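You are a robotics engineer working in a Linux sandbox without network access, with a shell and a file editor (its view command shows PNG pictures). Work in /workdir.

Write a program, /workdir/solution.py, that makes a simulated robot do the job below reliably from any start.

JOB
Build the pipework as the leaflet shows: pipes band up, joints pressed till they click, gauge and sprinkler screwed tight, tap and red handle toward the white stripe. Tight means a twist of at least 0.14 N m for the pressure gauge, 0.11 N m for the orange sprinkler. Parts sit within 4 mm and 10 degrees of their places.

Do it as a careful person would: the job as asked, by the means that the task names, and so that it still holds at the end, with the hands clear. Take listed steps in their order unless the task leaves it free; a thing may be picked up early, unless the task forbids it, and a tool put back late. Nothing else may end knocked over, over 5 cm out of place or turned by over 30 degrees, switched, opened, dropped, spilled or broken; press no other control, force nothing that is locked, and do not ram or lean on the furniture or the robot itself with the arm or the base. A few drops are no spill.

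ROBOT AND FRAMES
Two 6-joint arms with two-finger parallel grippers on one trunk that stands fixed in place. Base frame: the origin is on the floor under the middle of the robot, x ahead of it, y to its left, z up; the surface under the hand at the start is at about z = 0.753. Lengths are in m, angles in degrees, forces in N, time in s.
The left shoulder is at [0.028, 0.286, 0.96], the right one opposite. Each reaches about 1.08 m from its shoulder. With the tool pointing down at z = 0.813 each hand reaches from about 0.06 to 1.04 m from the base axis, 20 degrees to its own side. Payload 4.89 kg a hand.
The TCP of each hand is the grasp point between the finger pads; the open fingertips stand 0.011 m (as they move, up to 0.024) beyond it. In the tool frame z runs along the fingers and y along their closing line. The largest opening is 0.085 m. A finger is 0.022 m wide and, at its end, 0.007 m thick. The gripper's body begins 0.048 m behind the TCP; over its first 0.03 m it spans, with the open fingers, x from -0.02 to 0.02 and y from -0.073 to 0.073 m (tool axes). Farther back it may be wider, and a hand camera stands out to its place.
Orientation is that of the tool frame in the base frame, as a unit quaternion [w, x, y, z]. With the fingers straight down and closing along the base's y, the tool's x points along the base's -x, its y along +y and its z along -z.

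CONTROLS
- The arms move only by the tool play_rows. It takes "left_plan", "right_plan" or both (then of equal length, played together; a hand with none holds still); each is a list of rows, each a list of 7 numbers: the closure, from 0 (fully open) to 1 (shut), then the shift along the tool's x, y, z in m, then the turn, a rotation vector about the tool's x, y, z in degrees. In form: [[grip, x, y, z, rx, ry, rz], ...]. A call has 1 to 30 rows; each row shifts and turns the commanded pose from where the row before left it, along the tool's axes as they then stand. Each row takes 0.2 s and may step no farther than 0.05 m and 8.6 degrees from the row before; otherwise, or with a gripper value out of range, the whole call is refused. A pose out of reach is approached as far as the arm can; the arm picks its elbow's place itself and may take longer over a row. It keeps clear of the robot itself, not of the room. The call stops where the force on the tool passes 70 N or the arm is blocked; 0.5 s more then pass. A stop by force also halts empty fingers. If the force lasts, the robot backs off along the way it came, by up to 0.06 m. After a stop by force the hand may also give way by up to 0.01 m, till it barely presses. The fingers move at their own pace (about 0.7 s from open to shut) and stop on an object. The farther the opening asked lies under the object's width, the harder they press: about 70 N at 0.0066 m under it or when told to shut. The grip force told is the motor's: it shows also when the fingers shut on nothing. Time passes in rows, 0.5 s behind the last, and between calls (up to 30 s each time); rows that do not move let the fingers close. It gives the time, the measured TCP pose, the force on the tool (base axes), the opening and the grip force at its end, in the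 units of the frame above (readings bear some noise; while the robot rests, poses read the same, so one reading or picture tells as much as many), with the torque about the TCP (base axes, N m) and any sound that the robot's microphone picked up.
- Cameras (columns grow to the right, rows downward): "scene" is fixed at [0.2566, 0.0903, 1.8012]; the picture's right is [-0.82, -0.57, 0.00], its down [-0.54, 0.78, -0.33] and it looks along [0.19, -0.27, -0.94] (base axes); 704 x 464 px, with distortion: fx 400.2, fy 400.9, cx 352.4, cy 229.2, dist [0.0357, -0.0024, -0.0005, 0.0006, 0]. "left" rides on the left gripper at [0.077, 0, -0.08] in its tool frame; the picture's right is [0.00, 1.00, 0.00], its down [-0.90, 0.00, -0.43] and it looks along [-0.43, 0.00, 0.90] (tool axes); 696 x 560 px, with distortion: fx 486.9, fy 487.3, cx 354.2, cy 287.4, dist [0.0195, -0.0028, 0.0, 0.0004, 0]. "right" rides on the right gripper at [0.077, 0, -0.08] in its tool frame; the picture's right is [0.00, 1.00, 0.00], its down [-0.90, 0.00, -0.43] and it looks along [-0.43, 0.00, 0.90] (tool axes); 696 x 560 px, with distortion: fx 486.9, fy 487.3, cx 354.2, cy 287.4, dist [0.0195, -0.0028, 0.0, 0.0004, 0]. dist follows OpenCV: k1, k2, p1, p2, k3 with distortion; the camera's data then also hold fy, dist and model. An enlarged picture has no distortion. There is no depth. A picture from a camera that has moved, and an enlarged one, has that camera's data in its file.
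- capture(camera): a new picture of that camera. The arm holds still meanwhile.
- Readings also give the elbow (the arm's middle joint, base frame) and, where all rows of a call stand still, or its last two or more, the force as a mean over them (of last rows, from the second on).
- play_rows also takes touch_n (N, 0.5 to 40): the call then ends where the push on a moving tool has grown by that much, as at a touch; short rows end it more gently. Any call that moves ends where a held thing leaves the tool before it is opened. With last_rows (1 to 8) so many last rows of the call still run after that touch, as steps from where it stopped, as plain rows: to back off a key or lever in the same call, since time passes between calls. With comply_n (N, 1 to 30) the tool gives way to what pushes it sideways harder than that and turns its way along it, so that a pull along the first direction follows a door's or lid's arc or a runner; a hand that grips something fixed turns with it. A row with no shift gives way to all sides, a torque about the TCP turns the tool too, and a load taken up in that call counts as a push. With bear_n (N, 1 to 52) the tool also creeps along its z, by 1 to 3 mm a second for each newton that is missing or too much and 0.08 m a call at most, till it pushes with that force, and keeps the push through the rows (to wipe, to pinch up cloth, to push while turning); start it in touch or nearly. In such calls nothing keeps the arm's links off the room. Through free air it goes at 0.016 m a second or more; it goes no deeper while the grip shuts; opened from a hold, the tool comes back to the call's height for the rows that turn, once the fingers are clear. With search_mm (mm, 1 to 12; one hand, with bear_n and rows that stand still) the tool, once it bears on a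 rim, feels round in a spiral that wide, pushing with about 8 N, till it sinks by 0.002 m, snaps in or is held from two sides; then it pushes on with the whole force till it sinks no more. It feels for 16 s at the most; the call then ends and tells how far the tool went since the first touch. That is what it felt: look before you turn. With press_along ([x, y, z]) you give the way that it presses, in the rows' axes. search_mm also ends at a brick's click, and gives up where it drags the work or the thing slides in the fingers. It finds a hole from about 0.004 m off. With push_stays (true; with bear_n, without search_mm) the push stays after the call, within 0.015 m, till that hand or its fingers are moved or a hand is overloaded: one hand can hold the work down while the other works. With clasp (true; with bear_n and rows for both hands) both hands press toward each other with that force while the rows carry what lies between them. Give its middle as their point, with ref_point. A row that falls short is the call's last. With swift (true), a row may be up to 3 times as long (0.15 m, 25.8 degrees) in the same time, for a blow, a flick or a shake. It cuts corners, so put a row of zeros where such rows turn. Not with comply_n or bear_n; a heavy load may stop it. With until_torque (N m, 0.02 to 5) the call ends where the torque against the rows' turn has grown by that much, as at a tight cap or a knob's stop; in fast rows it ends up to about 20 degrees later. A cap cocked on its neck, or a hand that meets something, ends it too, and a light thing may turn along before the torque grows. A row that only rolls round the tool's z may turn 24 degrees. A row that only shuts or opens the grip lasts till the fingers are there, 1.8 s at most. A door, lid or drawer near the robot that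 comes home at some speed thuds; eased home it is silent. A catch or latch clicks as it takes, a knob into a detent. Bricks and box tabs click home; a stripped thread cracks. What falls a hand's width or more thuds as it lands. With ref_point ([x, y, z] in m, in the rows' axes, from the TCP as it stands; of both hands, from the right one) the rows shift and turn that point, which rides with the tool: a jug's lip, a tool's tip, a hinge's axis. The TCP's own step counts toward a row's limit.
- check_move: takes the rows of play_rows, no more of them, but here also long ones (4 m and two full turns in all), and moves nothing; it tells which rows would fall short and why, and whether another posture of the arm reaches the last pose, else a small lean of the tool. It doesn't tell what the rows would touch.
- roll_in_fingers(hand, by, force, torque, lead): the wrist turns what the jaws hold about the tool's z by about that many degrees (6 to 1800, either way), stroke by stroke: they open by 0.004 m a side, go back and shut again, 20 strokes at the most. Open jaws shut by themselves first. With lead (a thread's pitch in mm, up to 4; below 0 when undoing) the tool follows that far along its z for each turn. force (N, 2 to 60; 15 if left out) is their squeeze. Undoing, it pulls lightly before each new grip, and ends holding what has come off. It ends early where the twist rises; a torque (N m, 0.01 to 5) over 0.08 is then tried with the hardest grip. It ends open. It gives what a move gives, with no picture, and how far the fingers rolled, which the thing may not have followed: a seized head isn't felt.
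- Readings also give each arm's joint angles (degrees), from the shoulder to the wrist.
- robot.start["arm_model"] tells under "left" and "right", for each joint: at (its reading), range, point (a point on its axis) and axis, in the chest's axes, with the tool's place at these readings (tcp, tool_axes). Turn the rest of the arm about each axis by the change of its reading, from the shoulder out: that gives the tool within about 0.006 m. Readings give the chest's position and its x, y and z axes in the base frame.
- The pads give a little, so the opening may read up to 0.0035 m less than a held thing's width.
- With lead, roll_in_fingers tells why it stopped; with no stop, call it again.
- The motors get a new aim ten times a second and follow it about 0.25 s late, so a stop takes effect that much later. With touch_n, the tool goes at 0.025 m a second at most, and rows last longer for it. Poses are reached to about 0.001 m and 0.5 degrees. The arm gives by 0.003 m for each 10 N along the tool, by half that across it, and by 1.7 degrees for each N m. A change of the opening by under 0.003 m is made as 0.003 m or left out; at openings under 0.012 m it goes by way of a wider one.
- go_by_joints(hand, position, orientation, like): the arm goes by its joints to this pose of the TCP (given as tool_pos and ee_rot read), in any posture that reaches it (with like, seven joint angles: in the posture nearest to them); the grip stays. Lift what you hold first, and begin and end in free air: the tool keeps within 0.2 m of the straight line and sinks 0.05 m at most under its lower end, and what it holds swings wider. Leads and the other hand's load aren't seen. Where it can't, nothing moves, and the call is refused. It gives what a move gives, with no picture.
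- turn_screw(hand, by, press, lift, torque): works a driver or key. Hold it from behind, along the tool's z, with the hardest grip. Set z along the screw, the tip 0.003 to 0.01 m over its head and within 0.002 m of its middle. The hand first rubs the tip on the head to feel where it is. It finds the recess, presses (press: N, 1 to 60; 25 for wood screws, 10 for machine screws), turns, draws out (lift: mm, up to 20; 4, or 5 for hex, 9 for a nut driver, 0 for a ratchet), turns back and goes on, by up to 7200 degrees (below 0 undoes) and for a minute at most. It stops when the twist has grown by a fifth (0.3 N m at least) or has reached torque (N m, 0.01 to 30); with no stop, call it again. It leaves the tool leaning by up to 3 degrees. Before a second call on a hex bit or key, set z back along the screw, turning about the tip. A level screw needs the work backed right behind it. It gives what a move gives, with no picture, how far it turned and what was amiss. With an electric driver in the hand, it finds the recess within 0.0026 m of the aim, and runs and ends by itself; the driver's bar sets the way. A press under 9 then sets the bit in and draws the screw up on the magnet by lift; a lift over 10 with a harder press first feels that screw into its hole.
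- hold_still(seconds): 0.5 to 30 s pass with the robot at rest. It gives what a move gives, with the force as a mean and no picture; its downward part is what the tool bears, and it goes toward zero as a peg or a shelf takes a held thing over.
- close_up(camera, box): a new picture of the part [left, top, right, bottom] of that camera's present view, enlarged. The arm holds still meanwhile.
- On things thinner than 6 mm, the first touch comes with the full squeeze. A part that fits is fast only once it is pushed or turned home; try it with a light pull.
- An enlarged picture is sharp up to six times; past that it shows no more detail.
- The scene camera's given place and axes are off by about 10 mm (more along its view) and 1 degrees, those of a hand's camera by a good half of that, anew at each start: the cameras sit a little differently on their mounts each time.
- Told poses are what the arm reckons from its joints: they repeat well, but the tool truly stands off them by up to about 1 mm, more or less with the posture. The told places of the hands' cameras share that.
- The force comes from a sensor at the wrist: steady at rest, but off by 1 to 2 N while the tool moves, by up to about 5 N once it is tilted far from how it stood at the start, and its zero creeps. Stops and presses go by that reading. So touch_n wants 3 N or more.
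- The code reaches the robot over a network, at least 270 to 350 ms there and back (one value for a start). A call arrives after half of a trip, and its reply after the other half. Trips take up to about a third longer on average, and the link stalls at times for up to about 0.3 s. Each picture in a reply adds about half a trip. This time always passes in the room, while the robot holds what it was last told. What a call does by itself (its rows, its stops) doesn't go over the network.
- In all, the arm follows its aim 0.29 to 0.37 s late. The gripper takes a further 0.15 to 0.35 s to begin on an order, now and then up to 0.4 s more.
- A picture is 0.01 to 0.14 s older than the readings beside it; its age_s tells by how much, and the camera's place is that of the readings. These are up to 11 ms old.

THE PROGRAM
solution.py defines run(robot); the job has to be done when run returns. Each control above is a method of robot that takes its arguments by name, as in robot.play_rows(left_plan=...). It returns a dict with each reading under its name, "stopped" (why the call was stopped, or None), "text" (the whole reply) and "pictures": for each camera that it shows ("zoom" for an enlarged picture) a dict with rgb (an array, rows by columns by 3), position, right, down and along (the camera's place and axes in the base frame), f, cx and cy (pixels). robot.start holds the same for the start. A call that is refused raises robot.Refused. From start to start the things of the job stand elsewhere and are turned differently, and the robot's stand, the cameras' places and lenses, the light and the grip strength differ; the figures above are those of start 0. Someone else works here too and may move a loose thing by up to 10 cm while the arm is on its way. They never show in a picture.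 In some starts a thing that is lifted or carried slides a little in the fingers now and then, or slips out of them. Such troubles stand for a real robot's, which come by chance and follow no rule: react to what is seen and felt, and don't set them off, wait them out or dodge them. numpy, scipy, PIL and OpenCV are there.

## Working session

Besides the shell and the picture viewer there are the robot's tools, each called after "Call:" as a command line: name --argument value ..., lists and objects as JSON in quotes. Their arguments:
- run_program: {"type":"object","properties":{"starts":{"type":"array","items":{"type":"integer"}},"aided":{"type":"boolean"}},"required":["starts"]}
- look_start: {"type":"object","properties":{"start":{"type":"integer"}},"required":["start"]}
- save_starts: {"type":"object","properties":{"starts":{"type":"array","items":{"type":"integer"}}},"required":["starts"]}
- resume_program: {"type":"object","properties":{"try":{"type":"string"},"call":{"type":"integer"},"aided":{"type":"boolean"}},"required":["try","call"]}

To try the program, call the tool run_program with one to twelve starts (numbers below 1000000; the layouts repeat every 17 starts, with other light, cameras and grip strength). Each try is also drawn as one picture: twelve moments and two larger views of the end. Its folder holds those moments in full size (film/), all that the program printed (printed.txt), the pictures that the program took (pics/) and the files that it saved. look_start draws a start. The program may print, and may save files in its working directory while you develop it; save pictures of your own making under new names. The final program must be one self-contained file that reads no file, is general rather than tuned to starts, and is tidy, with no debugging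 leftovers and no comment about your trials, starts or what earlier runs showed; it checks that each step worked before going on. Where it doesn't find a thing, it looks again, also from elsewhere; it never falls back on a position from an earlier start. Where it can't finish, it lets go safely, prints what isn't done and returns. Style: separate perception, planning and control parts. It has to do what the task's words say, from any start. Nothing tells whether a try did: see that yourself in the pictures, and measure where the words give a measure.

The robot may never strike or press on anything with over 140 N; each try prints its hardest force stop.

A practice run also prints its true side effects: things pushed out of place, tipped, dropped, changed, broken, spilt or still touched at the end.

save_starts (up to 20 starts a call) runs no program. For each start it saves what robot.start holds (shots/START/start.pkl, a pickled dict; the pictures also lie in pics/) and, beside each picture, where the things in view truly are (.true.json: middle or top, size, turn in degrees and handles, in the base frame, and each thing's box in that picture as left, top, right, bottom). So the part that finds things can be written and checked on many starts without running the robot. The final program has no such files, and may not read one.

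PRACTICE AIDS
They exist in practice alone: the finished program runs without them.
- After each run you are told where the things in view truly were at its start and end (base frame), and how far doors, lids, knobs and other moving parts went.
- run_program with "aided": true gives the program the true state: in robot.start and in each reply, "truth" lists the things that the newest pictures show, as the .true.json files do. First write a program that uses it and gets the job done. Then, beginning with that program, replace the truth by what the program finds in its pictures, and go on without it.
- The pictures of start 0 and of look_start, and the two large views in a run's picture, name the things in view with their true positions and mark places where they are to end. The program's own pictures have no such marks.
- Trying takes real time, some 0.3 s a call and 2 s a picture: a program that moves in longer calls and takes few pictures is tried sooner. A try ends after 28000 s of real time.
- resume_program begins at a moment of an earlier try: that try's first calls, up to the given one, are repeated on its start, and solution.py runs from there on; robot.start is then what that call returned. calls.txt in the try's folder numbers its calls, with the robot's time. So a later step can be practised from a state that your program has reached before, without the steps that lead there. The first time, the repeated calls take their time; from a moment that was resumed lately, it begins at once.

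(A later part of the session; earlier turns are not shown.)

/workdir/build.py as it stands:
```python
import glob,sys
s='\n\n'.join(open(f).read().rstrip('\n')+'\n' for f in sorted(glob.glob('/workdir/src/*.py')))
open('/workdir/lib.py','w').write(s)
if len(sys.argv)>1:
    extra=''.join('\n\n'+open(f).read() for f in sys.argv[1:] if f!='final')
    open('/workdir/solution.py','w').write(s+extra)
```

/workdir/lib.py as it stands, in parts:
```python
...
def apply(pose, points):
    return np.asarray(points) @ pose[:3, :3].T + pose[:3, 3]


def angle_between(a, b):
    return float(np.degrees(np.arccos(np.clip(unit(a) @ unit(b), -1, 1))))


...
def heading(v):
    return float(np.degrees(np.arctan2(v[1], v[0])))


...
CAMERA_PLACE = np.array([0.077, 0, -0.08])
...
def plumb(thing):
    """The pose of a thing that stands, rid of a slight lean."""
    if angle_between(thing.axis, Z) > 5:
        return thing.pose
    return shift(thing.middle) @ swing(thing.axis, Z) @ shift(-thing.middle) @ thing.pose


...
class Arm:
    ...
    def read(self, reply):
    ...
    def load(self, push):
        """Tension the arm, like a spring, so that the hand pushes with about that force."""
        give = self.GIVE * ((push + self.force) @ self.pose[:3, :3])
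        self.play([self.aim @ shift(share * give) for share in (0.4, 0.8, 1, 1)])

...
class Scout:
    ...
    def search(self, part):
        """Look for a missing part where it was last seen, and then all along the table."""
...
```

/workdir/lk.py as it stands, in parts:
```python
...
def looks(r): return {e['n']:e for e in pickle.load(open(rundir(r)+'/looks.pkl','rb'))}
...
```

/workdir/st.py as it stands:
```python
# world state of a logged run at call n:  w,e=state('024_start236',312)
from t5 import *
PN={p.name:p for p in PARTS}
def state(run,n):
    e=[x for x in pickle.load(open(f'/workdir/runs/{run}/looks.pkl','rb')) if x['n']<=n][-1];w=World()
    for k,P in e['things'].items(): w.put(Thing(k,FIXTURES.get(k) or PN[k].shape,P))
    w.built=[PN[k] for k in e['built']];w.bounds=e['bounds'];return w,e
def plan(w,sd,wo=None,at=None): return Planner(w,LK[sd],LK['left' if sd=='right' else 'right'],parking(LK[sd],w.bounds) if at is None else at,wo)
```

Call:
run_program --starts '[267,268,269,270,271,275,284,285,286,287,288,292]'

```text
start 267: the program ran to its end; ended at 1120 s after 434 calls; force stops 0; side effects: none; picture: runs/029_start267/film.png
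truly, at the start (base frame, m): pipe header middle [0.629, 0.03, 0.783], turned 14.0 degrees; red-banded pipe middle [0.49, 0.2, 0.803], turned -75.0 degrees; white stop valve middle [0.723, -0.174, 0.796], turned -80.0 degrees; yellow-banded pipe middle [0.453, 0.335, 0.793], turned -75.0 degrees; elbow tap middle [0.716, -0.312, 0.817], turned -81.0 degrees; blue-banded pipe middle [0.587, 0.227, 0.798], turned -75.0 degrees; threaded socket middle [0.737, -0.257, 0.778], turned -61.0 degrees; pressure gauge middle [0.653, -0.185, 0.783], turned -80.0 degrees; green-banded pipe middle [0.55, 0.362, 0.818], turned -75.0 degrees; white reducer middle [0.591, -0.335, 0.776], turned 170.0 degrees; thin riser pipe middle [0.568, 0.294, 0.8], turned -75.0 degrees; orange sprinkler middle [0.534, -0.264, 0.77], turned 119.0 degrees; black-banded pipe middle [0.472, 0.268, 0.81], turned -75.0 degrees; pipe end cap middle [0.579, -0.198, 0.776], turned -80.0 degrees; pipe board middle [0.52, 0.281, 0.765], turned -75.0 degrees; fittings board middle [0.67, -0.254, 0.777], turned -80.0 degrees
truly, at the end (base frame, m): pipe header middle [0.63, 0.03, 0.783], turned 14.0 degrees; red-banded pipe middle [0.52, 0.002, 0.837], turned -90.0 degrees; white stop valve middle [0.523, -0.007, 0.89], turned 14.0 degrees; elbow tap middle [0.532, -0.045, 0.979], turned 14.0 degrees; blue-banded pipe middle [0.593, 0.021, 0.832], turned -90.0 degrees; threaded socket middle [0.593, 0.021, 0.868], turned -23.0 degrees; pressure gauge middle [0.593, 0.021, 0.895], turned -53.0 degrees; green-banded pipe middle [0.666, 0.039, 0.852], turned -106.0 degrees; white reducer middle [0.666, 0.039, 0.911], turned 164.0 degrees; thin riser pipe middle [0.666, 0.039, 0.953], turned -91.0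 degrees; orange sprinkler middle [0.666, 0.039, 0.997], turned 153.0 degrees; black-banded pipe middle [0.739, 0.058, 0.844], turned -90.0 degrees; pipe end cap middle [0.739, 0.058, 0.887], turned -61.0 degrees
The pipework is built.

start 268: the program ran to its end; ended at 1006 s after 397 calls; force stops 0; side effects: none; picture: runs/029_start268/film.png
truly, at the start (base frame, m): pipe header middle [0.648, 0.175, 0.786], turned -6.0 degrees; red-banded pipe middle [0.556, 0.335, 0.805], turned -84.0 degrees; white stop valve middle [0.762, -0.044, 0.798], turned -80.0 degrees; yellow-banded pipe middle [0.54, 0.474, 0.795], turned -84.0 degrees; elbow tap middle [0.756, -0.182, 0.819], turned -80.0 degrees; blue-banded pipe middle [0.655, 0.346, 0.8], turned -84.0 degrees; threaded socket middle [0.621, -0.114, 0.781], turned -87.0 degrees; pressure gauge middle [0.693, -0.056, 0.786], turned -80.0 degrees; green-banded pipe middle [0.64, 0.485, 0.82], turned -84.0 degrees; white reducer middle [0.63, -0.198, 0.779], turned -50.0 degrees; thin riser pipe middle [0.647, 0.416, 0.803], turned -84.0 degrees; orange sprinkler middle [0.697, -0.13, 0.783], turned 156.0 degrees; black-banded pipe middle [0.548, 0.405, 0.813], turned -84.0 degrees; pipe end cap middle [0.619, -0.068, 0.778], turned -80.0 degrees; fittings board middle [0.71, -0.124, 0.779], turned -80.0 degrees; pipe board middle [0.598, 0.41, 0.768], turned -84.0 degrees
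truly, at the end (base frame, m): pipe header middle [0.648, 0.175, 0.786], turned -6.0 degrees; white stop valve middle [0.535, 0.177, 0.893], turned -6.0 degrees; elbow tap middle [0.531, 0.138, 0.982], turned -6.0 degrees; blue-banded pipe middle [0.611, 0.179, 0.835], turned -96.0 degrees; threaded socket middle [0.611, 0.179, 0.871], turned 84.0 degrees; pressure gauge middle [0.611, 0.179, 0.897], turned -60.0 degrees; green-banded pipe middle [0.685, 0.171, 0.855], turned -111.0 degrees; white reducer middle [0.685, 0.171, 0.914], turned 84.0 degrees; thin riser pipe middle [0.685, 0.171, 0.955], turned -111.0 degrees; orange sprinkler middle [0.685, 0.171, 1.0], turned -129.0 degrees; black-banded pipe middle [0.76, 0.163, 0.847], turned -112.0 degrees; pipe end cap middle [0.76, 0.163, 0.89], turned -52.0 degrees
The pipework is built.

start 269: the program ran to its end; ended at 1012 s after 391 calls; force stops 0; side effects: none; picture: runs/029_start269/film.png
truly, at the start (base frame, m): pipe header middle [0.664, 0.04, 0.789], turned 14.0 degrees; red-banded pipe middle [0.59, 0.26, 0.808], turned -74.0 degrees; white stop valve middle [0.693, -0.114, 0.801], turned -82.0 degrees; yellow-banded pipe middle [0.552, 0.394, 0.798], turned -74.0 degrees; elbow tap middle [0.683, -0.252, 0.822], turned -82.0 degrees; blue-banded pipe middle [0.686, 0.286, 0.803], turned -74.0 degrees; threaded socket middle [0.591, -0.3, 0.783], turned -37.0 degrees; pressure gauge middle [0.624, -0.124, 0.788], turned -82.0 degrees; green-banded pipe middle [0.649, 0.421, 0.823], turned -74.0 degrees; white reducer middle [0.656, -0.178, 0.782], turned 172.0 degrees; thin riser pipe middle [0.667, 0.354, 0.806], turned -74.0 degrees; orange sprinkler middle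 [0.491, -0.273, 0.772], turned 92.0 degrees; black-banded pipe middle [0.571, 0.327, 0.816], turned -74.0 degrees; pipe end cap middle [0.549, -0.134, 0.781], turned -82.0 degrees; pipe board middle [0.619, 0.34, 0.771], turned -74.0 degrees; fittings board middle [0.638, -0.192, 0.782], turned -82.0 degrees
truly, at the end (base frame, m): pipe header middle [0.663, 0.04, 0.789], turned 14.0 degrees; red-banded pipe middle [0.554, 0.014, 0.842], turned -91.0 degrees; white stop valve middle [0.556, 0.004, 0.895], turned 14.0 degrees; yellow-banded pipe middle [0.554, 0.014, 0.938], turned -121.0 degrees; elbow tap middle [0.565, -0.034, 0.985], turned 14.0 degrees; blue-banded pipe middle [0.627, 0.031, 0.837], turned -91.0 degrees; threaded socket middle [0.627, 0.031, 0.873], turned 55.0 degrees; pressure gauge middle [0.627, 0.031, 0.9], turned -71.0 degrees; green-banded pipe middle [0.7, 0.049, 0.857], turned -106.0 degrees; white reducer middle [0.7, 0.049, 0.916], turned 59.0 degrees; thin riser pipe middle [0.7, 0.049, 0.958], turned -106.0 degrees; orange sprinkler middle [0.7, 0.049, 1.003], turned -72.0 degrees; black-banded pipe middle [0.773, 0.066, 0.85], turned -91.0 degrees; pipe end cap middle [0.773, 0.066, 0.892], turned -76.0 degrees
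The pipework is built.

start 270: the program ran to its end; ended at 1029 s after 401 calls; force stops 0; side effects: none; picture: runs/029_start270/film.png
truly, at the start (base frame, m): pipe header middle [0.607, 0.129, 0.786], turned 172.0 degrees; red-banded pipe middle [0.53, 0.357, 0.806], turned -57.0 degrees; white stop valve middle [0.728, -0.058, 0.799], turned -76.0 degrees; yellow-banded pipe middle [0.454, 0.474, 0.796], turned -57.0 degrees; elbow tap middle [0.732, -0.196, 0.819], turned -76.0 degrees; blue-banded pipe middle [0.614, 0.412, 0.801], turned -57.0 degrees; threaded socket middle [0.759, -0.111, 0.781], turned 103.0 degrees; pressure gauge middle [0.659, -0.075, 0.786], turned -76.0 degrees; green-banded pipe middle [0.538, 0.529, 0.821], turned -57.0 degrees; white reducer middle [0.716, -0.118, 0.779], turned -79.0 degrees; thin riser pipe middle [0.576, 0.47, 0.803], turned -57.0 degrees; orange sprinkler middle [0.501, -0.152, 0.769], turned -57.0 degrees; black-banded pipe middle [0.492, 0.416, 0.813], turned -57.0 degrees; pipe end cap middle [0.587, -0.093, 0.779], turned -76.0 degrees; fittings board middle [0.681, -0.141, 0.78], turned -76.0 degrees; pipe board middle [0.534, 0.443, 0.768], turned -57.0 degrees
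truly, at the end (base frame, m): pipe header middle [0.607, 0.13, 0.786], turned 172.0 degrees; red-banded pipe middle [0.718, 0.113, 0.84], turned -83.0 degrees; white stop valve middle [0.72, 0.123, 0.893], turned 171.0 degrees; yellow-banded pipe middle [0.718, 0.115, 0.936], turned -98.0 degrees; elbow tap middle [0.726, 0.164, 0.981], turned 171.0 degrees; blue-banded pipe middle [0.644, 0.124, 0.835], turned -83.0 degrees; threaded socket middle [0.644, 0.124, 0.871], turned 107.0 degrees; pressure gauge middle [0.644, 0.124, 0.898], turned -62.0 degrees; green-banded pipe middle [0.57, 0.135, 0.855], turned -98.0 degrees; white reducer middle [0.57, 0.135, 0.914], turned 76.0 degrees; thin riser pipe middle [0.57, 0.135, 0.955], turned -99.0 degrees; orange sprinkler middle [0.57, 0.135, 1.0], turned -109.0 degrees; black-banded pipe middle [0.496, 0.146, 0.847], turned -98.0 degrees; pipe end cap middle [0.496, 0.146, 0.89], turned -53.0 degrees
The pipework is built.

start 271: the program ran to its end; ended at 1427 s after 522 calls; force stops 0; side effects: none; picture: runs/029_start271/film.png
truly, at the start (base frame, m): pipe header middle [0.646, 0.101, 0.78], turned -138.0 degrees; red-banded pipe middle [0.506, 0.333, 0.8], turned -94.0 degrees; white stop valve middle [0.721, -0.161, 0.793], turned -86.0 degrees; yellow-banded pipe middle [0.515, 0.473, 0.79], turned -94.0 degrees; elbow tap middle [0.702, -0.298, 0.813], turned -86.0 degrees; blue-banded pipe middle [0.606, 0.326, 0.795], turned -94.0 degrees; threaded socket middle [0.522, -0.206, 0.764], turned 10.0 degrees; pressure gauge middle [0.651, -0.166, 0.78], turned -86.0 degrees; green-banded pipe middle [0.615, 0.466, 0.815], turned -94.0 degrees; white reducer middle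 [0.484, -0.309, 0.763], turned 170.0 degrees; thin riser pipe middle [0.611, 0.396, 0.797], turned -94.0 degrees; orange sprinkler middle [0.662, -0.227, 0.778], turned 150.0 degrees; black-banded pipe middle [0.511, 0.403, 0.807], turned -94.0 degrees; pipe end cap middle [0.576, -0.172, 0.773], turned -86.0 degrees; pipe board middle [0.561, 0.4, 0.762], turned -94.0 degrees; fittings board middle [0.661, -0.236, 0.773], turned -86.0 degrees
truly, at the end (base frame, m): pipe header middle [0.645, 0.1, 0.78], turned -138.0 degrees; red-banded pipe middle [0.728, 0.176, 0.834], turned -108.0 degrees; white stop valve middle [0.724, 0.184, 0.887], turned -151.0 degrees; yellow-banded pipe middle [0.729, 0.175, 0.93], turned -136.0 degrees; elbow tap middle [0.683, 0.266, 0.786], turned -41.0 degrees; pressure gauge middle [0.673, 0.125, 0.891], turned -57.0 degrees; green-banded pipe middle [0.618, 0.075, 0.849], turned -138.0 degrees; white reducer middle [0.618, 0.075, 0.908], turned -93.0 degrees; orange sprinkler middle [0.618, 0.075, 0.994], turned -71.0 degrees; black-banded pipe middle [0.562, 0.024, 0.841], turned -138.0 degrees; pipe end cap middle [0.562, 0.024, 0.884], turned -63.0 degrees
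Trying afresh: the tap did not find its way onto the yellow pipe.
Trying afresh: the tap did not find its way onto the yellow pipe.
Trying afresh: the tap did not find its way onto the yellow pipe.
Trying afresh: the tap did not find its way onto the yellow pipe.
Trying afresh: the tap did not find its way onto the yellow pipe.
Trying afresh: the tap did not find its way onto the yellow pipe.
Trying afresh: the tap did not find its way onto the yellow pipe.
Trying afresh: the tap did not find its way onto the yellow pipe.
Stopping: the tap could not be built in.
Not built in: tap.

start 275: the simulator could not run this start; take another

start 284: the program ran to its end; ended at 1054 s after 400 calls; force stops 0; side effects: none; picture: runs/029_start284/film.png
truly, at the start (base frame, m): pipe header middle [0.629, 0.03, 0.783], turned 14.0 degrees; red-banded pipe middle [0.49, 0.2, 0.803], turned -75.0 degrees; white stop valve middle [0.723, -0.174, 0.796], turned -80.0 degrees; yellow-banded pipe middle [0.453, 0.335, 0.793], turned -75.0 degrees; elbow tap middle [0.716, -0.312, 0.817], turned -81.0 degrees; blue-banded pipe middle [0.587, 0.227, 0.798], turned -75.0 degrees; threaded socket middle [0.737, -0.257, 0.778], turned -61.0 degrees; pressure gauge middle [0.653, -0.185, 0.783], turned -80.0 degrees; green-banded pipe middle [0.55, 0.362, 0.818], turned -75.0 degrees; white reducer middle [0.591, -0.335, 0.776], turned 170.0 degrees; thin riser pipe middle [0.568, 0.294, 0.8], turned -75.0 degrees; orange sprinkler middle [0.534, -0.264, 0.77], turned 119.0 degrees; black-banded pipe middle [0.472, 0.268, 0.81], turned -75.0 degrees; pipe end cap middle [0.579, -0.198, 0.776], turned -80.0 degrees; fittings board middle [0.67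, -0.254, 0.777], turned -80.0 degrees; pipe board middle [0.52, 0.281, 0.765], turned -75.0 degrees
truly, at the end (base frame, m): pipe header middle [0.629, 0.03, 0.783], turned 14.0 degrees; white stop valve middle [0.523, -0.007, 0.89], turned 14.0 degrees; elbow tap middle [0.532, -0.046, 0.979], turned 14.0 degrees; pressure gauge middle [0.593, 0.021, 0.895], turned -56.0 degrees; green-banded pipe middle [0.666, 0.039, 0.852], turned -106.0 degrees; white reducer middle [0.666, 0.039, 0.911], turned 123.0 degrees; thin riser pipe middle [0.666, 0.039, 0.953], turned -91.0 degrees; orange sprinkler middle [0.666, 0.039, 0.997], turned 155.0 degrees; black-banded pipe middle [0.739, 0.057, 0.844], turned -90.0 degrees; pipe end cap middle [0.739, 0.057, 0.887], turned -60.0 degrees
The pipework is built.

start 285: the program ran to its end; ended at 908 s after 343 calls; force stops 0; side effects: none; picture: runs/029_start285/film.png
truly, at the start (base frame, m): pipe header middle [0.648, 0.175, 0.786], turned -6.0 degrees; red-banded pipe middle [0.556, 0.335, 0.805], turned -84.0 degrees; white stop valve middle [0.762, -0.044, 0.798], turned -80.0 degrees; yellow-banded pipe middle [0.54, 0.474, 0.795], turned -84.0 degrees; elbow tap middle [0.756, -0.182, 0.819], turned -80.0 degrees; blue-banded pipe middle [0.655, 0.346, 0.8], turned -84.0 degrees; threaded socket middle [0.621, -0.114, 0.781], turned -87.0 degrees; pressure gauge middle [0.693, -0.056, 0.786], turned -80.0 degrees; green-banded pipe middle [0.64, 0.485, 0.82], turned -84.0 degrees; white reducer middle [0.63, -0.198, 0.779], turned -50.0 degrees; thin riser pipe middle [0.647, 0.416, 0.803], turned -84.0 degrees; orange sprinkler middle [0.697, -0.13, 0.783], turned 156.0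 degrees; black-banded pipe middle [0.548, 0.405, 0.813], turned -84.0 degrees; pipe end cap middle [0.619, -0.068, 0.778], turned -80.0 degrees; pipe board middle [0.598, 0.41, 0.768], turned -84.0 degrees; fittings board middle [0.71, -0.124, 0.779], turned -80.0 degrees
truly, at the end (base frame, m): pipe header middle [0.648, 0.175, 0.786], turned -6.0 degrees; white stop valve middle [0.535, 0.177, 0.893], turned -6.0 degrees; elbow tap middle [0.531, 0.138, 0.982], turned -6.0 degrees; pressure gauge middle [0.611, 0.179, 0.897], turned -60.0 degrees; green-banded pipe middle [0.686, 0.171, 0.855], turned -111.0 degrees; white reducer middle [0.686, 0.171, 0.914], turned 84.0 degrees; thin riser pipe middle [0.686, 0.171, 0.955], turned -111.0 degrees; orange sprinkler middle [0.686, 0.171, 1.0], turned -113.0 degrees; black-banded pipe middle [0.76, 0.163, 0.847], turned -111.0 degrees; pipe end cap middle [0.76, 0.163, 0.89], turned -66.0 degrees
The pipework is built.

start 286: the program ran to its end; ended at 1067 s after 430 calls; force stops 0; side effects: none; picture: runs/029_start286/film.png
truly, at the start (base frame, m): pipe header middle [0.664, 0.04, 0.789], turned 14.0 degrees; red-banded pipe middle [0.59, 0.26, 0.808], turned -74.0 degrees; white stop valve middle [0.693, -0.114, 0.801], turned -82.0 degrees; yellow-banded pipe middle [0.552, 0.394, 0.798], turned -74.0 degrees; elbow tap middle [0.683, -0.252, 0.822], turned -82.0 degrees; blue-banded pipe middle [0.686, 0.286, 0.803], turned -74.0 degrees; threaded socket middle [0.591, -0.3, 0.783], turned -37.0 degrees; pressure gauge middle [0.624, -0.124, 0.788], turned -82.0 degrees; green-banded pipe middle [0.649, 0.421, 0.823], turned -74.0 degrees; white reducer middle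 [0.656, -0.178, 0.782], turned 172.0 degrees; thin riser pipe middle [0.667, 0.354, 0.806], turned -74.0 degrees; orange sprinkler middle [0.467, -0.291, 0.772], turned 99.0 degrees; black-banded pipe middle [0.571, 0.327, 0.816], turned -74.0 degrees; pipe end cap middle [0.549, -0.134, 0.781], turned -82.0 degrees; pipe board middle [0.619, 0.34, 0.771], turned -74.0 degrees; fittings board middle [0.638, -0.192, 0.782], turned -82.0 degrees
truly, at the end (base frame, m): pipe header middle [0.664, 0.04, 0.789], turned 14.0 degrees; red-banded pipe middle [0.554, 0.013, 0.842], turned -91.0 degrees; white stop valve middle [0.557, 0.004, 0.895], turned 13.0 degrees; yellow-banded pipe middle [0.554, 0.013, 0.938], turned -122.0 degrees; elbow tap middle [0.566, -0.035, 0.985], turned 13.0 degrees; blue-banded pipe middle [0.627, 0.031, 0.837], turned -91.0 degrees; threaded socket middle [0.627, 0.031, 0.873], turned 67.0 degrees; pressure gauge middle [0.627, 0.031, 0.9], turned -52.0 degrees; green-banded pipe middle [0.7, 0.049, 0.857], turned -106.0 degrees; white reducer middle [0.7, 0.049, 0.916], turned 74.0 degrees; thin riser pipe middle [0.7, 0.049, 0.958], turned -107.0 degrees; orange sprinkler middle [0.7, 0.049, 1.003], turned -141.0 degrees; black-banded pipe middle [0.773, 0.066, 0.85], turned -91.0 degrees; pipe end cap middle [0.773, 0.066, 0.892], turned -76.0 degrees
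The pipework is built.

start 287: the program ran to its end; ended at 1030 s after 404 calls; force stops 0; side effects: none; picture: runs/029_start287/film.png
truly, at the start (base frame, m): pipe header middle [0.607, 0.129, 0.786], turned 172.0 degrees; red-banded pipe middle [0.53, 0.357, 0.806], turned -57.0 degrees; white stop valve middle [0.728, -0.058, 0.799], turned -76.0 degrees; yellow-banded pipe middle [0.454, 0.474, 0.796], turned -57.0 degrees; elbow tap middle [0.732, -0.196, 0.819], turned -76.0 degrees; blue-banded pipe middle [0.614, 0.412, 0.801], turned -57.0 degrees; threaded socket middle [0.759, -0.111, 0.781], turned 103.0 degrees; pressure gauge middle [0.659, -0.075, 0.786], turned -76.0 degrees; green-banded pipe middle [0.538, 0.529, 0.821], turned -57.0 degrees; white reducer middle [0.716, -0.118, 0.779], turned -79.0 degrees; thin riser pipe middle [0.576, 0.47, 0.803], turned -57.0 degrees; orange sprinkler middle [0.531, -0.2, 0.77], turned -81.0 degrees; black-banded pipe middle [0.492, 0.416, 0.813], turned -57.0 degrees; pipe end cap middle [0.587, -0.093, 0.779], turned -76.0 degrees; pipe board middle [0.534, 0.443, 0.768], turned -57.0 degrees; fittings board middle [0.681, -0.141, 0.78], turned -76.0 degrees
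truly, at the end (base frame, m): pipe header middle [0.607, 0.129, 0.786], turned 172.0 degrees; red-banded pipe middle [0.718, 0.113, 0.84], turned -83.0 degrees; white stop valve middle [0.72, 0.123, 0.893], turned 171.0 degrees; yellow-banded pipe middle [0.718, 0.113, 0.936], turned -98.0 degrees; elbow tap middle [0.725, 0.162, 0.982], turned 172.0 degrees; threaded socket middle [0.644, 0.124, 0.871], turned 79.0 degrees; pressure gauge middle [0.644, 0.124, 0.898], turned -63.0 degrees; green-banded pipe middle [0.57, 0.135, 0.855], turned -99.0 degrees; white reducer middle [0.57, 0.135, 0.914], turned 81.0 degrees; thin riser pipe middle [0.57, 0.135, 0.955], turned -98.0 degrees; orange sprinkler middle [0.57, 0.135, 1.0], turned 36.0 degrees; black-banded pipe middle [0.496, 0.146, 0.847], turned -98.0 degrees; pipe end cap middle [0.496, 0.146, 0.89], turned -53.0 degrees
The pipework is built.

start 288: the program ran to its end; ended at 1044 s after 408 calls; force stops 0; side effects: none; picture: runs/029_start288/film.png
truly, at the start (base frame, m): pipe header middle [0.646, 0.101, 0.78], turned -138.0 degrees; red-banded pipe middle [0.506, 0.333, 0.8], turned -94.0 degrees; white stop valve middle [0.721, -0.161, 0.793], turned -86.0 degrees; yellow-banded pipe middle [0.515, 0.473, 0.79], turned -94.0 degrees; elbow tap middle [0.702, -0.298, 0.813], turned -86.0 degrees; blue-banded pipe middle [0.606, 0.326, 0.795], turned -94.0 degrees; threaded socket middle [0.522, -0.206, 0.764], turned 10.0 degrees; pressure gauge middle [0.651, -0.166, 0.78], turned -86.0 degrees; green-banded pipe middle [0.615, 0.466, 0.815], turned -94.0 degrees; white reducer middle [0.468, -0.304, 0.763], turned 19.0 degrees; thin riser pipe middle [0.611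, 0.396, 0.797], turned -94.0 degrees; orange sprinkler middle [0.662, -0.227, 0.778], turned 150.0 degrees; black-banded pipe middle [0.511, 0.403, 0.807], turned -94.0 degrees; pipe end cap middle [0.576, -0.172, 0.773], turned -86.0 degrees; fittings board middle [0.661, -0.236, 0.773], turned -86.0 degrees; pipe board middle [0.561, 0.4, 0.762], turned -94.0 degrees
truly, at the end (base frame, m): pipe header middle [0.646, 0.101, 0.78], turned -138.0 degrees; red-banded pipe middle [0.729, 0.177, 0.834], turned -108.0 degrees; white stop valve middle [0.722, 0.184, 0.886], turned -138.0 degrees; yellow-banded pipe middle [0.728, 0.176, 0.93], turned -137.0 degrees; elbow tap middle [0.694, 0.211, 0.976], turned -137.0 degrees; blue-banded pipe middle [0.673, 0.126, 0.829], turned -108.0 degrees; threaded socket middle [0.673, 0.126, 0.865], turned 86.0 degrees; pressure gauge middle [0.673, 0.126, 0.891], turned -67.0 degrees; green-banded pipe middle [0.618, 0.076, 0.849], turned -138.0 degrees; white reducer middle [0.618, 0.076, 0.908], turned 14.0 degrees; thin riser pipe middle [0.618, 0.076, 0.949], turned -120.0 degrees; orange sprinkler middle [0.618, 0.076, 0.994], turned -173.0 degrees; black-banded pipe middle [0.563, 0.025, 0.841], turned -138.0 degrees; pipe end cap middle [0.563, 0.025, 0.884], turned -62.0 degrees
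The pipework is built.

start 292: the simulator could not run this start; take another
```

```bash
cd /workdir; ls runs/029_start271/pics | tail -50 | tr '\n' ' '; grep -n capture runs/029_start271/calls.txt | tail -42 | awk '{printf "%s ", $1}'
```

```text
479_left.json 479_left.png 486_left.json 486_left.png 488_left.json 488_left.png 491_left.json 491_left.png 494_left.json 494_left.png 502_left.json 502_left.png 504_left.json 504_left.png 507_left.json 507_left.png 510_left.json 510_left.png 518_left.json 518_left.png 520_left.json 520_left.png 523_left.json 523_left.png 526_left.json 526_left.png 533_left.json 533_left.png 535_left.json 535_left.png 539_left.json 539_left.png 542_left.json 542_left.png 550_left.json 550_left.png 552_left.json 552_left.png 555_left.json 555_left.png 559_left.json 559_left.png 567_left.json 567_left.png 569_left.json 569_left.png 572_left.json 572_left.png 574_left.json 574_left.png 339:339 341:341 343:343 350:350 358:358 373:373 376:376 382:382 390:390 397:397 404:404 406:406 409:409 412:412 419:419 422:422 424:424 426:426 433:433 435:435 438:438 441:441 448:448 450:450 453:453 456:456 463:463 465:465 468:468 471:471 478:478 480:480 483:483 486:486 494:494 496:496 499:499 502:502 510:510 512:512 515:515 517:517 
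```

```bash
cd /workdir && ls runs/029_start271/pics/*.png | tail -42 | head -14 | xargs -n1 basename | tr '\n' ' '; sed -n 383,404p runs/029_start271/calls.txt | awk '{printf "%s %s %s; ", $1,$2,substr($4,1,4)}'; python3 - <<'E'
import glob,cv2,numpy as np,os,json
F=sorted(glob.glob('/workdir/runs/029_start271/pics/*.png'))[-42:]
ims=[cv2.imread(F[k]) for k in (8,9,13,17)]
if os.path.exists('v/a.jpg'): os.remove('v/a.jpg')
cv2.imwrite('v/a.jpg',np.vstack([np.hstack(ims[:2]),np.hstack(ims[2:])]))
print(open(F[9].replace('png','json')).read()[:900].replace('\n','').replace('  ',''))
E
```

```text
387_right.png 389_right.png 392_right.png 399_right.png 407_right.png 423_right.png 426_right.png 432_right.png 441_left.png 448_left.png 455_left.png 457_left.png 461_left.png 464_left.png 383 969.0 play; 384 971.6 play; 385 973.2 play; 386 975.0 play; 387 979.5 play; 388 985.3 play; 389 987.6 play; 390 987.9 capt; 391 989.4 play; 392 993.3 play; 393 995.1 play; 394 996.8 play; 395 998.8 play; 396 1002.3 play; 397 1002.6 capt; 398 1004.6 play; 399 1006.2 play; 400 1023.7 play; 401 1025.4 play; 402 1027.1 play; 403 1031.5 play; 404 1031.8 capt; {"position": [0.6608, 0.2483, 1.0718], "right": [0.738, 0.6748, -0.0], "down": [0.5224, -0.5712, 0.6331], "along": [0.4272, -0.4672, -0.7741], "f": 486.9, "cx": 354.2, "cy": 287.4, "fy": 487.3, "dist": [0.0195, -0.0028, 0.0, 0.0004, 0], "model": "radial", "age_s": 0.02}
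```

View /workdir/v/a.jpg

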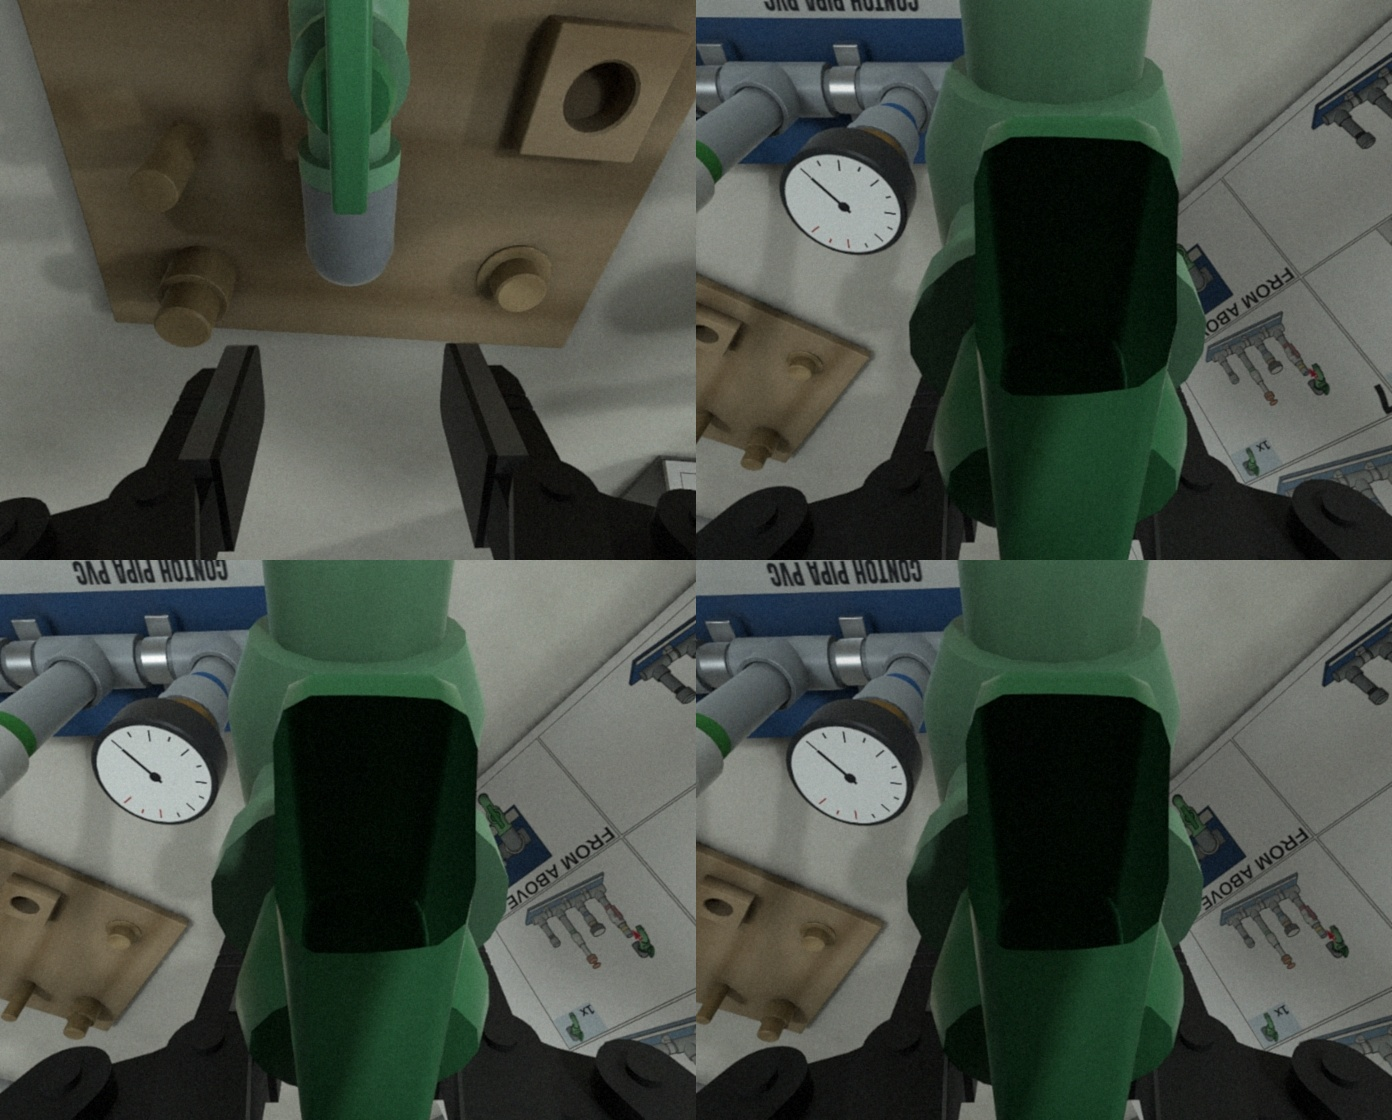

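```bash
cd /workdir && export OMP_NUM_THREADS=1 && cat t5.py | cut -c1-260; sed -n 1,62p src/25_body.py | grep -v '^$'
```

```text
# offline planning dry run on the 17 layouts
from data import *
import time,sys
G=pickle.load(open('gt.pkl','rb'));C=pickle.load(open('cal.pkl','rb'))
NAMES={'red pipe':'red-banded pipe','blue pipe':'blue-banded pipe','green pipe':'green-banded pipe','black pipe':'black-banded pipe','yellow pipe':'yellow-banded pipe','riser':'thin riser pipe','valve':'white stop valve','tap':'elbow tap','gauge':'pressure gau
st=pickle.load(open('shots/0/start.pkl','rb'))
LK={sd:Linkage(st['arm_model'][sd],np.array(st['chest position'])) for sd in('left','right')}
def world(s):
    w=World();c=C[s]
    for n,k in (('header','H'),('pipe board','PB'),('fittings board','FB')): w.put(Thing(n,FIXTURES[n],c[k]))
    for p in PARTS: w.put(p.at(G[s][NAMES[p.name]]))
    w.set_bounds();b=w.bounds[0];w.bounds[0]=(b[0]+.025*b[1],b[1])
    return w
def dry(w):
    at={sd:parking(LK[sd],w.bounds) for sd in LK};line=''
    def pl(sd,wo=None): return Planner(w,LK[sd],LK['left' if sd=='right' else 'right'],at[sd],wo)
    def choose(pend):
        for t,ps in ((Planner.direct_grasp,pend),(Planner.staging_grasp,pend),(Planner.dragging,pend),(Planner.staging_grasp,w.neighbours(pend))):
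            for k in (0,1):
                for p in ps:
                    sd=('left','right')[(p.board!='pipe board')^k];g=t(pl(sd,p.name),p)
                    if g: return p,sd,k,g
    for step in STEPS:
        for it in range(14):
            pend=[p for p in step if p not in w.built]
            if not pend: break
            ch=choose(pend)
            if not ch: return False,line+f' STUCK {[p.name for p in pend]}'
            p,sd,k,g=ch
            if isinstance(g,tuple):
                t=w[p.name];way=g[1];w.put(t.at(shift(.8*DRAG*way)@t.pose));t=w[p.name];T=pl(sd,p.name).terrain;q=t.points;hh=T.heights[T.cells(q)];hh=np.where(hh>q[:,2].min()+.002,w.table,hh);w.put(t.at(raised(t.pose,(hh-q[:,2]).max())));line+=f' DRAG {p.name
            at[sd]=g.tool(plumb(w[p.name]));w.forget(p.name);P=pl(sd);sp=P.mounting(g) if p in pend else None
            if sp is not None:
                w.built.append(p);w.put(p.at(w.seat(p)));at[sd]=g.tool(w.seat(p)@sp)
                if g.merit<4 or k or g.slant>1: line+=f' {p.name}:{sd[0]}{g.merit:.0f}/s{g.slant:.0f}'
            else:
                d=P.staging(g)
                if d is None: return False,line+f' NODEST {p.name}'
                line+=f' {p.name[:4]}{"^~"[int(d[2,2]<.5)]}{sd[0] if k else ""}(m{g.merit:.0f} t{angle_between(at[sd][:3,2],-Z):.0f} s{g.slant:.0f} w{g.width/MM:.0f})';w.put(p.at(d));w.laid.append((p.name,w[p.name].middle));at[sd]=g.tool(d)
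        else: return False,line+' LOOP'
    return True,line
if __name__=='__main__':
  for s in [int(a) for a in sys.argv[1:]] or STARTS:
    t0=time.time();print(s,*dry(world(s)),f'{time.time()-t0:.1f}s')
# ======================================================================================
# The robot's body
# ======================================================================================
FULL_OPENING = 85 * MM
ROLL_LIMIT = 173
ARM_RADIUS = 0.075
CAMERA_PLACE = np.array([0.077, 0, -0.08])
CAMERA_SIGHT = unit([-0.43, 0, 0.903])
CAMERA_PITCH = angle_between(CAMERA_SIGHT, Z)
def pointing_down(yaw, pitch=0.0):
    """A tool orientation; at yaw 0 the camera is on the robot's side of the fingers."""
    return turn(Z, yaw) @ turn(Y, 180 + pitch)
def looking_at(target, distance, yaw, pitch=CAMERA_PITCH):
    """The tool pose from which the hand's camera faces a target; by default from straight above."""
    rotation = pointing_down(yaw, pitch)
    return shift(target - apply(rotation, CAMERA_PLACE + distance * CAMERA_SIGHT)) @ rotation
def fingertip_reach(opening):
    """How far the fingertips stand beyond the TCP; they swing on links as they close."""
    return np.sqrt(0.057 ** 2 - (opening / 2 - 0.0045) ** 2) - 0.032
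@functools.cache
def pad_solids(opening_mm):
    inner, tip = opening_mm / 2, fingertip_reach(opening_mm * MM) / MM
    return [Box((-11, 11), (side * inner, side * (inner + 7.2)), (tip - 37.5, tip)) for side in (-1, 1)]
@functools.cache
def hand_solids(opening_mm):
    """Pads, linkage, palm, camera and wrist as blocks in the tool frame."""
    inner, tip = opening_mm / 2, fingertip_reach(opening_mm * MM) / MM
    solids = list(pad_solids(opening_mm))
    for side in (-1, 1):
        solids += [Box((-8, 8), (side * (inner + 5), side * (inner + 14)), (tip - 45, tip - 7)),
                   Box((-16, 16), (side * (inner + 1), side * (inner + 16)), (tip - 56, tip - 38)),
                   Box((-14, 14), (side * (inner + 16), side * (inner + 33)), (tip - 62, tip - 46)),
                   Box((-19, 19), (side * 0.7 * inner, side * (0.6 * inner + 49)), (-55, tip - 56))]
    span = 66 + 0.2 * inner
    return solids + [Box((-20, 20), (-span, span), (-100, -48)),
                     Box((-54, 40), (-40, 40), (-170, -84)),
                     Box((40, 99), (-16, 16), (-125, -76)),
                     Box((-44, 44), (-44, 44), (-300, -170))]
@functools.cache
def hand_hull(opening_mm):
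    """Points around the hand; all but the pads get some room to spare."""
    solids = hand_solids(opening_mm)
    return np.concatenate([solid.lattice(4 * MM) for solid in solids[:2]]
                          + [solid.lattice(7 * MM, 1.5 * MM) for solid in solids[2:10]]
                          + [solid.lattice(10 * MM, 4 * MM) for solid in solids[10:13]]
                          + [solid.lattice(18 * MM, 6 * MM) for solid in solids[13:]])
def lowest_point(tool, opening):
```

```bash
cd /workdir && export OMP_NUM_THREADS=1 && cat > q3.py <<'E'
from st import *
import glob
for f in sorted(glob.glob('runs/02[0-5]*/looks.pkl')):
    L=pickle.load(open(f,'rb'));o=[]
    for e in L:
        if e['held'] and e['held'][0] in('tap','valve'):
            H=e['held'][1];d=np.linalg.norm(apply(H,PN[e['held'][0]].shape.hull)-CAMERA_PLACE,axis=1).min()
            s=f"{e['held'][0][0]}{e['side'][0]} d{d*1e3:.0f} sp{heading(-H[:3,1]):.0f} s{angle_between(H[:3,2],-Z):.0f}"
            if e['held'][0]=='tap' and (not o or o[-1][:4]!=s[:4]): o.append(s)
    if o: print(f[5:17],int(f[14:17])%17,o[-1:], end=' | ')
E
python3 q3.py | sed "s/_start/:/g; s/\['//g; s/'\]//g"
```

```text
020:171 1 tr d24 sp-0 s14 | 020:174 4 tr d40 sp-0 s0 | 020:175 5 tr d40 sp-0 s0 | 020:177 7 tr d40 sp0 s0 | 020:180 10 tr d41 sp-0 s0 | 020:182 12 tr d40 sp-0 s0 | 020:186 16 tl d25 sp-0 s14 | 021:189 2 tr d40 sp-0 s0 | 021:190 3 tr d97 sp-180 s0 | 021:191 4 tr d40 sp-0 s0 | 021:195 8 tr d41 sp0 s0 | 021:196 9 tr d40 sp0 s0 | 021:198 11 tr d39 sp-0 s0 | 021:200 13 tr d40 sp0 s0 | 022:204 0 tr d40 sp-0 s0 | 022:205 1 tr d25 sp0 s14 | 022:209 5 tr d40 sp-0 s0 | 022:210 6 tr d40 sp-0 s0 | 022:211 7 tr d41 sp0 s0 | 022:212 8 tr d40 sp-0 s0 | 022:216 12 tr d41 sp0 s0 | 022:218 14 tr d40 sp0 s0 | 022:219 15 tr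 d40 sp0 s0 | 023:221 0 tr d40 sp-0 s0 | 023:222 1 tr d25 sp-0 s14 | 023:223 2 tr d40 sp-0 s0 | 023:224 3 tr d57 sp-0 s14 | 023:225 4 tr d41 sp-0 s0 | 023:226 5 tr d40 sp0 s0 | 023:227 6 tr d40 sp0 s0 | 023:228 7 tr d40 sp0 s0 | 023:229 8 tr d40 sp-0 s0 | 023:230 9 tr d40 sp0 s0 | 023:231 10 tr d40 sp0 s0 | 023:237 16 tl d24 sp-0 s14 | 024:233 12 tr d90 sp90 s92 | 024:235 14 tr d76 sp-90 s114 | 024:242 4 tr d40 sp0 s0 | 024:243 5 tr d41 sp0 s0 | 025:236 15 tr d41 sp0 s0 | 025:238 0 tr d105 sp90 s65 | 025:240 2 tr d40 sp0 s0 | 025:245 7 tr d41 sp0 s0 | 025:246 8 tr d41 sp-0 s0 | 025:247 9 tr d40 sp0 s0 | 025:248 10 tr d40 sp0 s0 | 025:250 12 tr d41 sp0 s0 | 025:251 13 tr d45 sp-0 s0 | 025:253 15 tr d40 sp0 s0 | 
```

```bash
cd /workdir && python3 - <<'E'
import glob,re
for f in sorted(glob.glob('/workdir/runs/02[2-5]*/log.txt')):
    L=open(f).read().split('\n')
    I=[i for i,l in enumerate(L) if 'put_on tap' in l]
    if not I: continue
    S=L[I[-1]:];h=[l for l in S if 'in hand tap' in l][-1];h=re.sub(r'mid\[.*?\] ','',h.split('tap ')[1]);h=re.sub(r' \[\d.*?\] ',' ',h)
    P=[(l,[float(x) for x in re.search(r'\[(\S+) (\S+) (\S+)\] j6',l).groups()]) for l in S if '] j6' in l]
    k=[i for i,(l,p) in enumerate(P) if 'touch_n' in l][0];sn=[p for l,p in P if 'snap' in l or l.endswith('sn')]
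    print(f[23:26],h,'S' if any('search' in l for l in S) else '-',sn and [round(a-b,1) for a,b in zip(sn[0][:2],P[k-1][1])])
E
```

```text
204 0.68 foot[-0.5 -0.1 -0.9] rot[-0.1 -0.7 0.1] t1 err[0.2 -0.4 -0.5] T1 - [0.0, 0.4]
205 0.56 foot[-0.7 -0.6 -3.0] rot[0.8 -1.5 -0.6] t2 err[0.2 -0.5 -0.2] T1 - [0.4, 0.0]
209 0.68 foot[-0.8 0.4 -1.9] rot[-0.0 -2.0 -0.4] t2 err[-0.6 0.4 -0.9] T1 - [-0.8, -0.3]
210 0.70 foot[-0.5 0.4 -1.1] rot[-0.0 -1.3 0.0] t1 err[0.3 -0.2 -0.9] T1 - [0.6, 1.0]
211 0.71 foot[-0.4 0.3 -1.8] rot[0.1 -1.0 -0.2] t1 err[0.1 -0.7 -1.2] T1 - [-0.3, 0.8]
212 0.72 foot[-0.5 0.5 -2.4] rot[0.5 -1.1 -0.6] t1 err[-0.6 1.9 0.3] T1 - [-0.5, 0.6]
216 0.68 foot[-0.4 0.4 -2.6] rot[0.4 -1.2 -0.8] t1 err[-0.5 -0.3 -1.9] T0 - [-0.1, 0.4]
218 0.72 foot[0.1 0.1 0.2] rot[0.0 0.1 -0.1] t0 err[0.1 -0.1 -1.6] T1 - [-0.2, -0.4]
219 0.71 foot[-0.5 -0.9 -2.1] rot[0.0 -1.2 0.7] t1 err[-0.5 0.4 -1.4] T1 - [-0.1, 0.0]
221 0.70 foot[-0.5 0.0 -1.9] rot[-0.2 -1.6 -0.2] t2 err[0.4 -0.0 -2.2] T1 - [0.8, -1.2]
222 0.59 foot[-0.2 0.0 -0.5] rot[-0.3 -0.3 -0.3] t0 err[-0.1 -0.3 -1.6] T1 - [0.3, -0.3]
223 0.68 foot[-0.6 0.2 -3.0] rot[0.2 -1.7 -0.2] t2 err[0.5 -0.6 -1.6] T1 - [0.1, 0.3]
224 0.74 foot[-0.5 -0.2 -1.9] rot[0.1 -1.5 0.2] t1 err[-0.7 0.2 0.8] T1 - [1.2, 1.3]
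225 0.70 foot[-0.6 0.5 -0.9] rot[-0.2 -0.8 -0.0] t1 err[0.1 -0.7 -0.2] T1 - [-0.3, 0.1]
226 0.63 foot[-0.8 0.0 -1.7] rot[-0.1 -2.0 -0.2] t2 err[-0.1 0.0 -2.2] T1 - [-0.7, -0.5]
227 0.72 foot[-0.5 -0.4 -1.5] rot[-0.2 -0.9 0.5] t1 err[0.5 0.6 -0.9] T1 - [0.7, 0.5]
228 0.68 foot[-0.6 0.9 -1.4] rot[-0.2 -1.8 -0.5] t2 err[-0.2 -0.5 -4.0] T1 - [-0.5, -1.2]
229 0.75 foot[-0.4 -0.5 -1.8] rot[-0.2 -1.1 0.7] t1 err[-0.5 0.6 -1.4] T1 - [1.0, 0.0]
230 0.71 foot[-0.6 0.6 -2.3] rot[0.2 -1.5 -0.8] t1 err[0.2 0.4 -1.4] T0 - [-0.2, 1.3]
231 0.69 foot[-0.5 -0.0 -2.2] rot[-0.0 -1.6 -0.1] t1 err[-0.6 -0.1 -2.5] T1 - [-1.1, -0.9]
237 0.63 foot[1.0 0.4 2.3] rot[-0.1 1.9 -0.4] t2 err[-0.1 0.0 -1.4] T3 S [1.5, -2.7]
233 0.73 foot[1.2 0.6 2.5] rot[-0.1 2.5 -0.6] t3 err[0.4 -0.6 -0.7] T4 - [0.1, 0.7]
235 0.73 foot[1.6 0.7 2.1] rot[-0.4 2.9 -0.2] t3 err[-0.2 0.7 -1.2] T3 - [0.8, 0.6]
242 0.68 foot[0.2 0.4 -0.1] rot[0.1 0.4 0.0] t0 err[-0.0 0.9 -1.6] T1 - [-0.6, 0.7]
243 0.68 foot[-0.6 -0.5 -1.2] rot[0.2 -1.5 -0.1] t2 err[0.2 -0.5 -2.8] T1 - [1.4, 0.7]
236 0.72 foot[-0.6 0.3 -2.2] rot[0.2 -1.3 0.1] t1 err[-0.3 -0.0 -2.2] T1 - [-0.1, -0.1]
238 0.64 foot[1.5 0.4 0.9] rot[-0.2 2.7 -0.1] t3 err[0.5 -0.4 -1.0] T3 - [0.9, -0.7]
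240 0.71 foot[-0.6 0.4 -2.1] rot[0.0 -1.5 -0.5] t2 err[-0.4 -0.6 -0.8] T1 - [0.0, -0.4]
245 0.69 foot[-0.7 0.2 -1.9] rot[0.1 -1.4 0.3] t2 err[0.7 -0.6 -1.9] T1 - [0.1, -0.4]
246 0.69 foot[-0.7 -1.0 -2.2] rot[-0.3 -1.9 1.1] t2 err[1.2 0.4 -1.5] T1 - [0.7, 0.1]
247 0.70 foot[-0.6 0.4 -1.7] rot[-0.1 -1.4 -0.3] t1 err[-0.3 0.6 -2.0] T1 - [-0.5, -0.3]
248 0.69 foot[-0.5 0.5 -1.5] rot[-0.1 -1.5 -0.4] t2 err[1.0 -0.7 -0.3] T1 - [0.1, -0.3]
250 0.70 foot[-0.4 -0.0 -2.2] rot[-0.2 -1.3 0.1] t1 err[-0.2 0.9 -1.0] T1 - [0.4, 0.6]
251 0.76 foot[0.0 -0.2 -0.5] rot[-0.1 -0.0 -0.1] t0 err[0.5 -0.0 -2.1] T1 - [-0.6, -0.4]
253 0.71 foot[-0.4 0.1 -1.0] rot[0.0 -1.0 -0.4] t1 err[0.3 -0.1 -0.0] T1 - [-0.1, -0.9]
```

```bash
cd /workdir && python3 build.py dev.py
```

```text
(no output)
```

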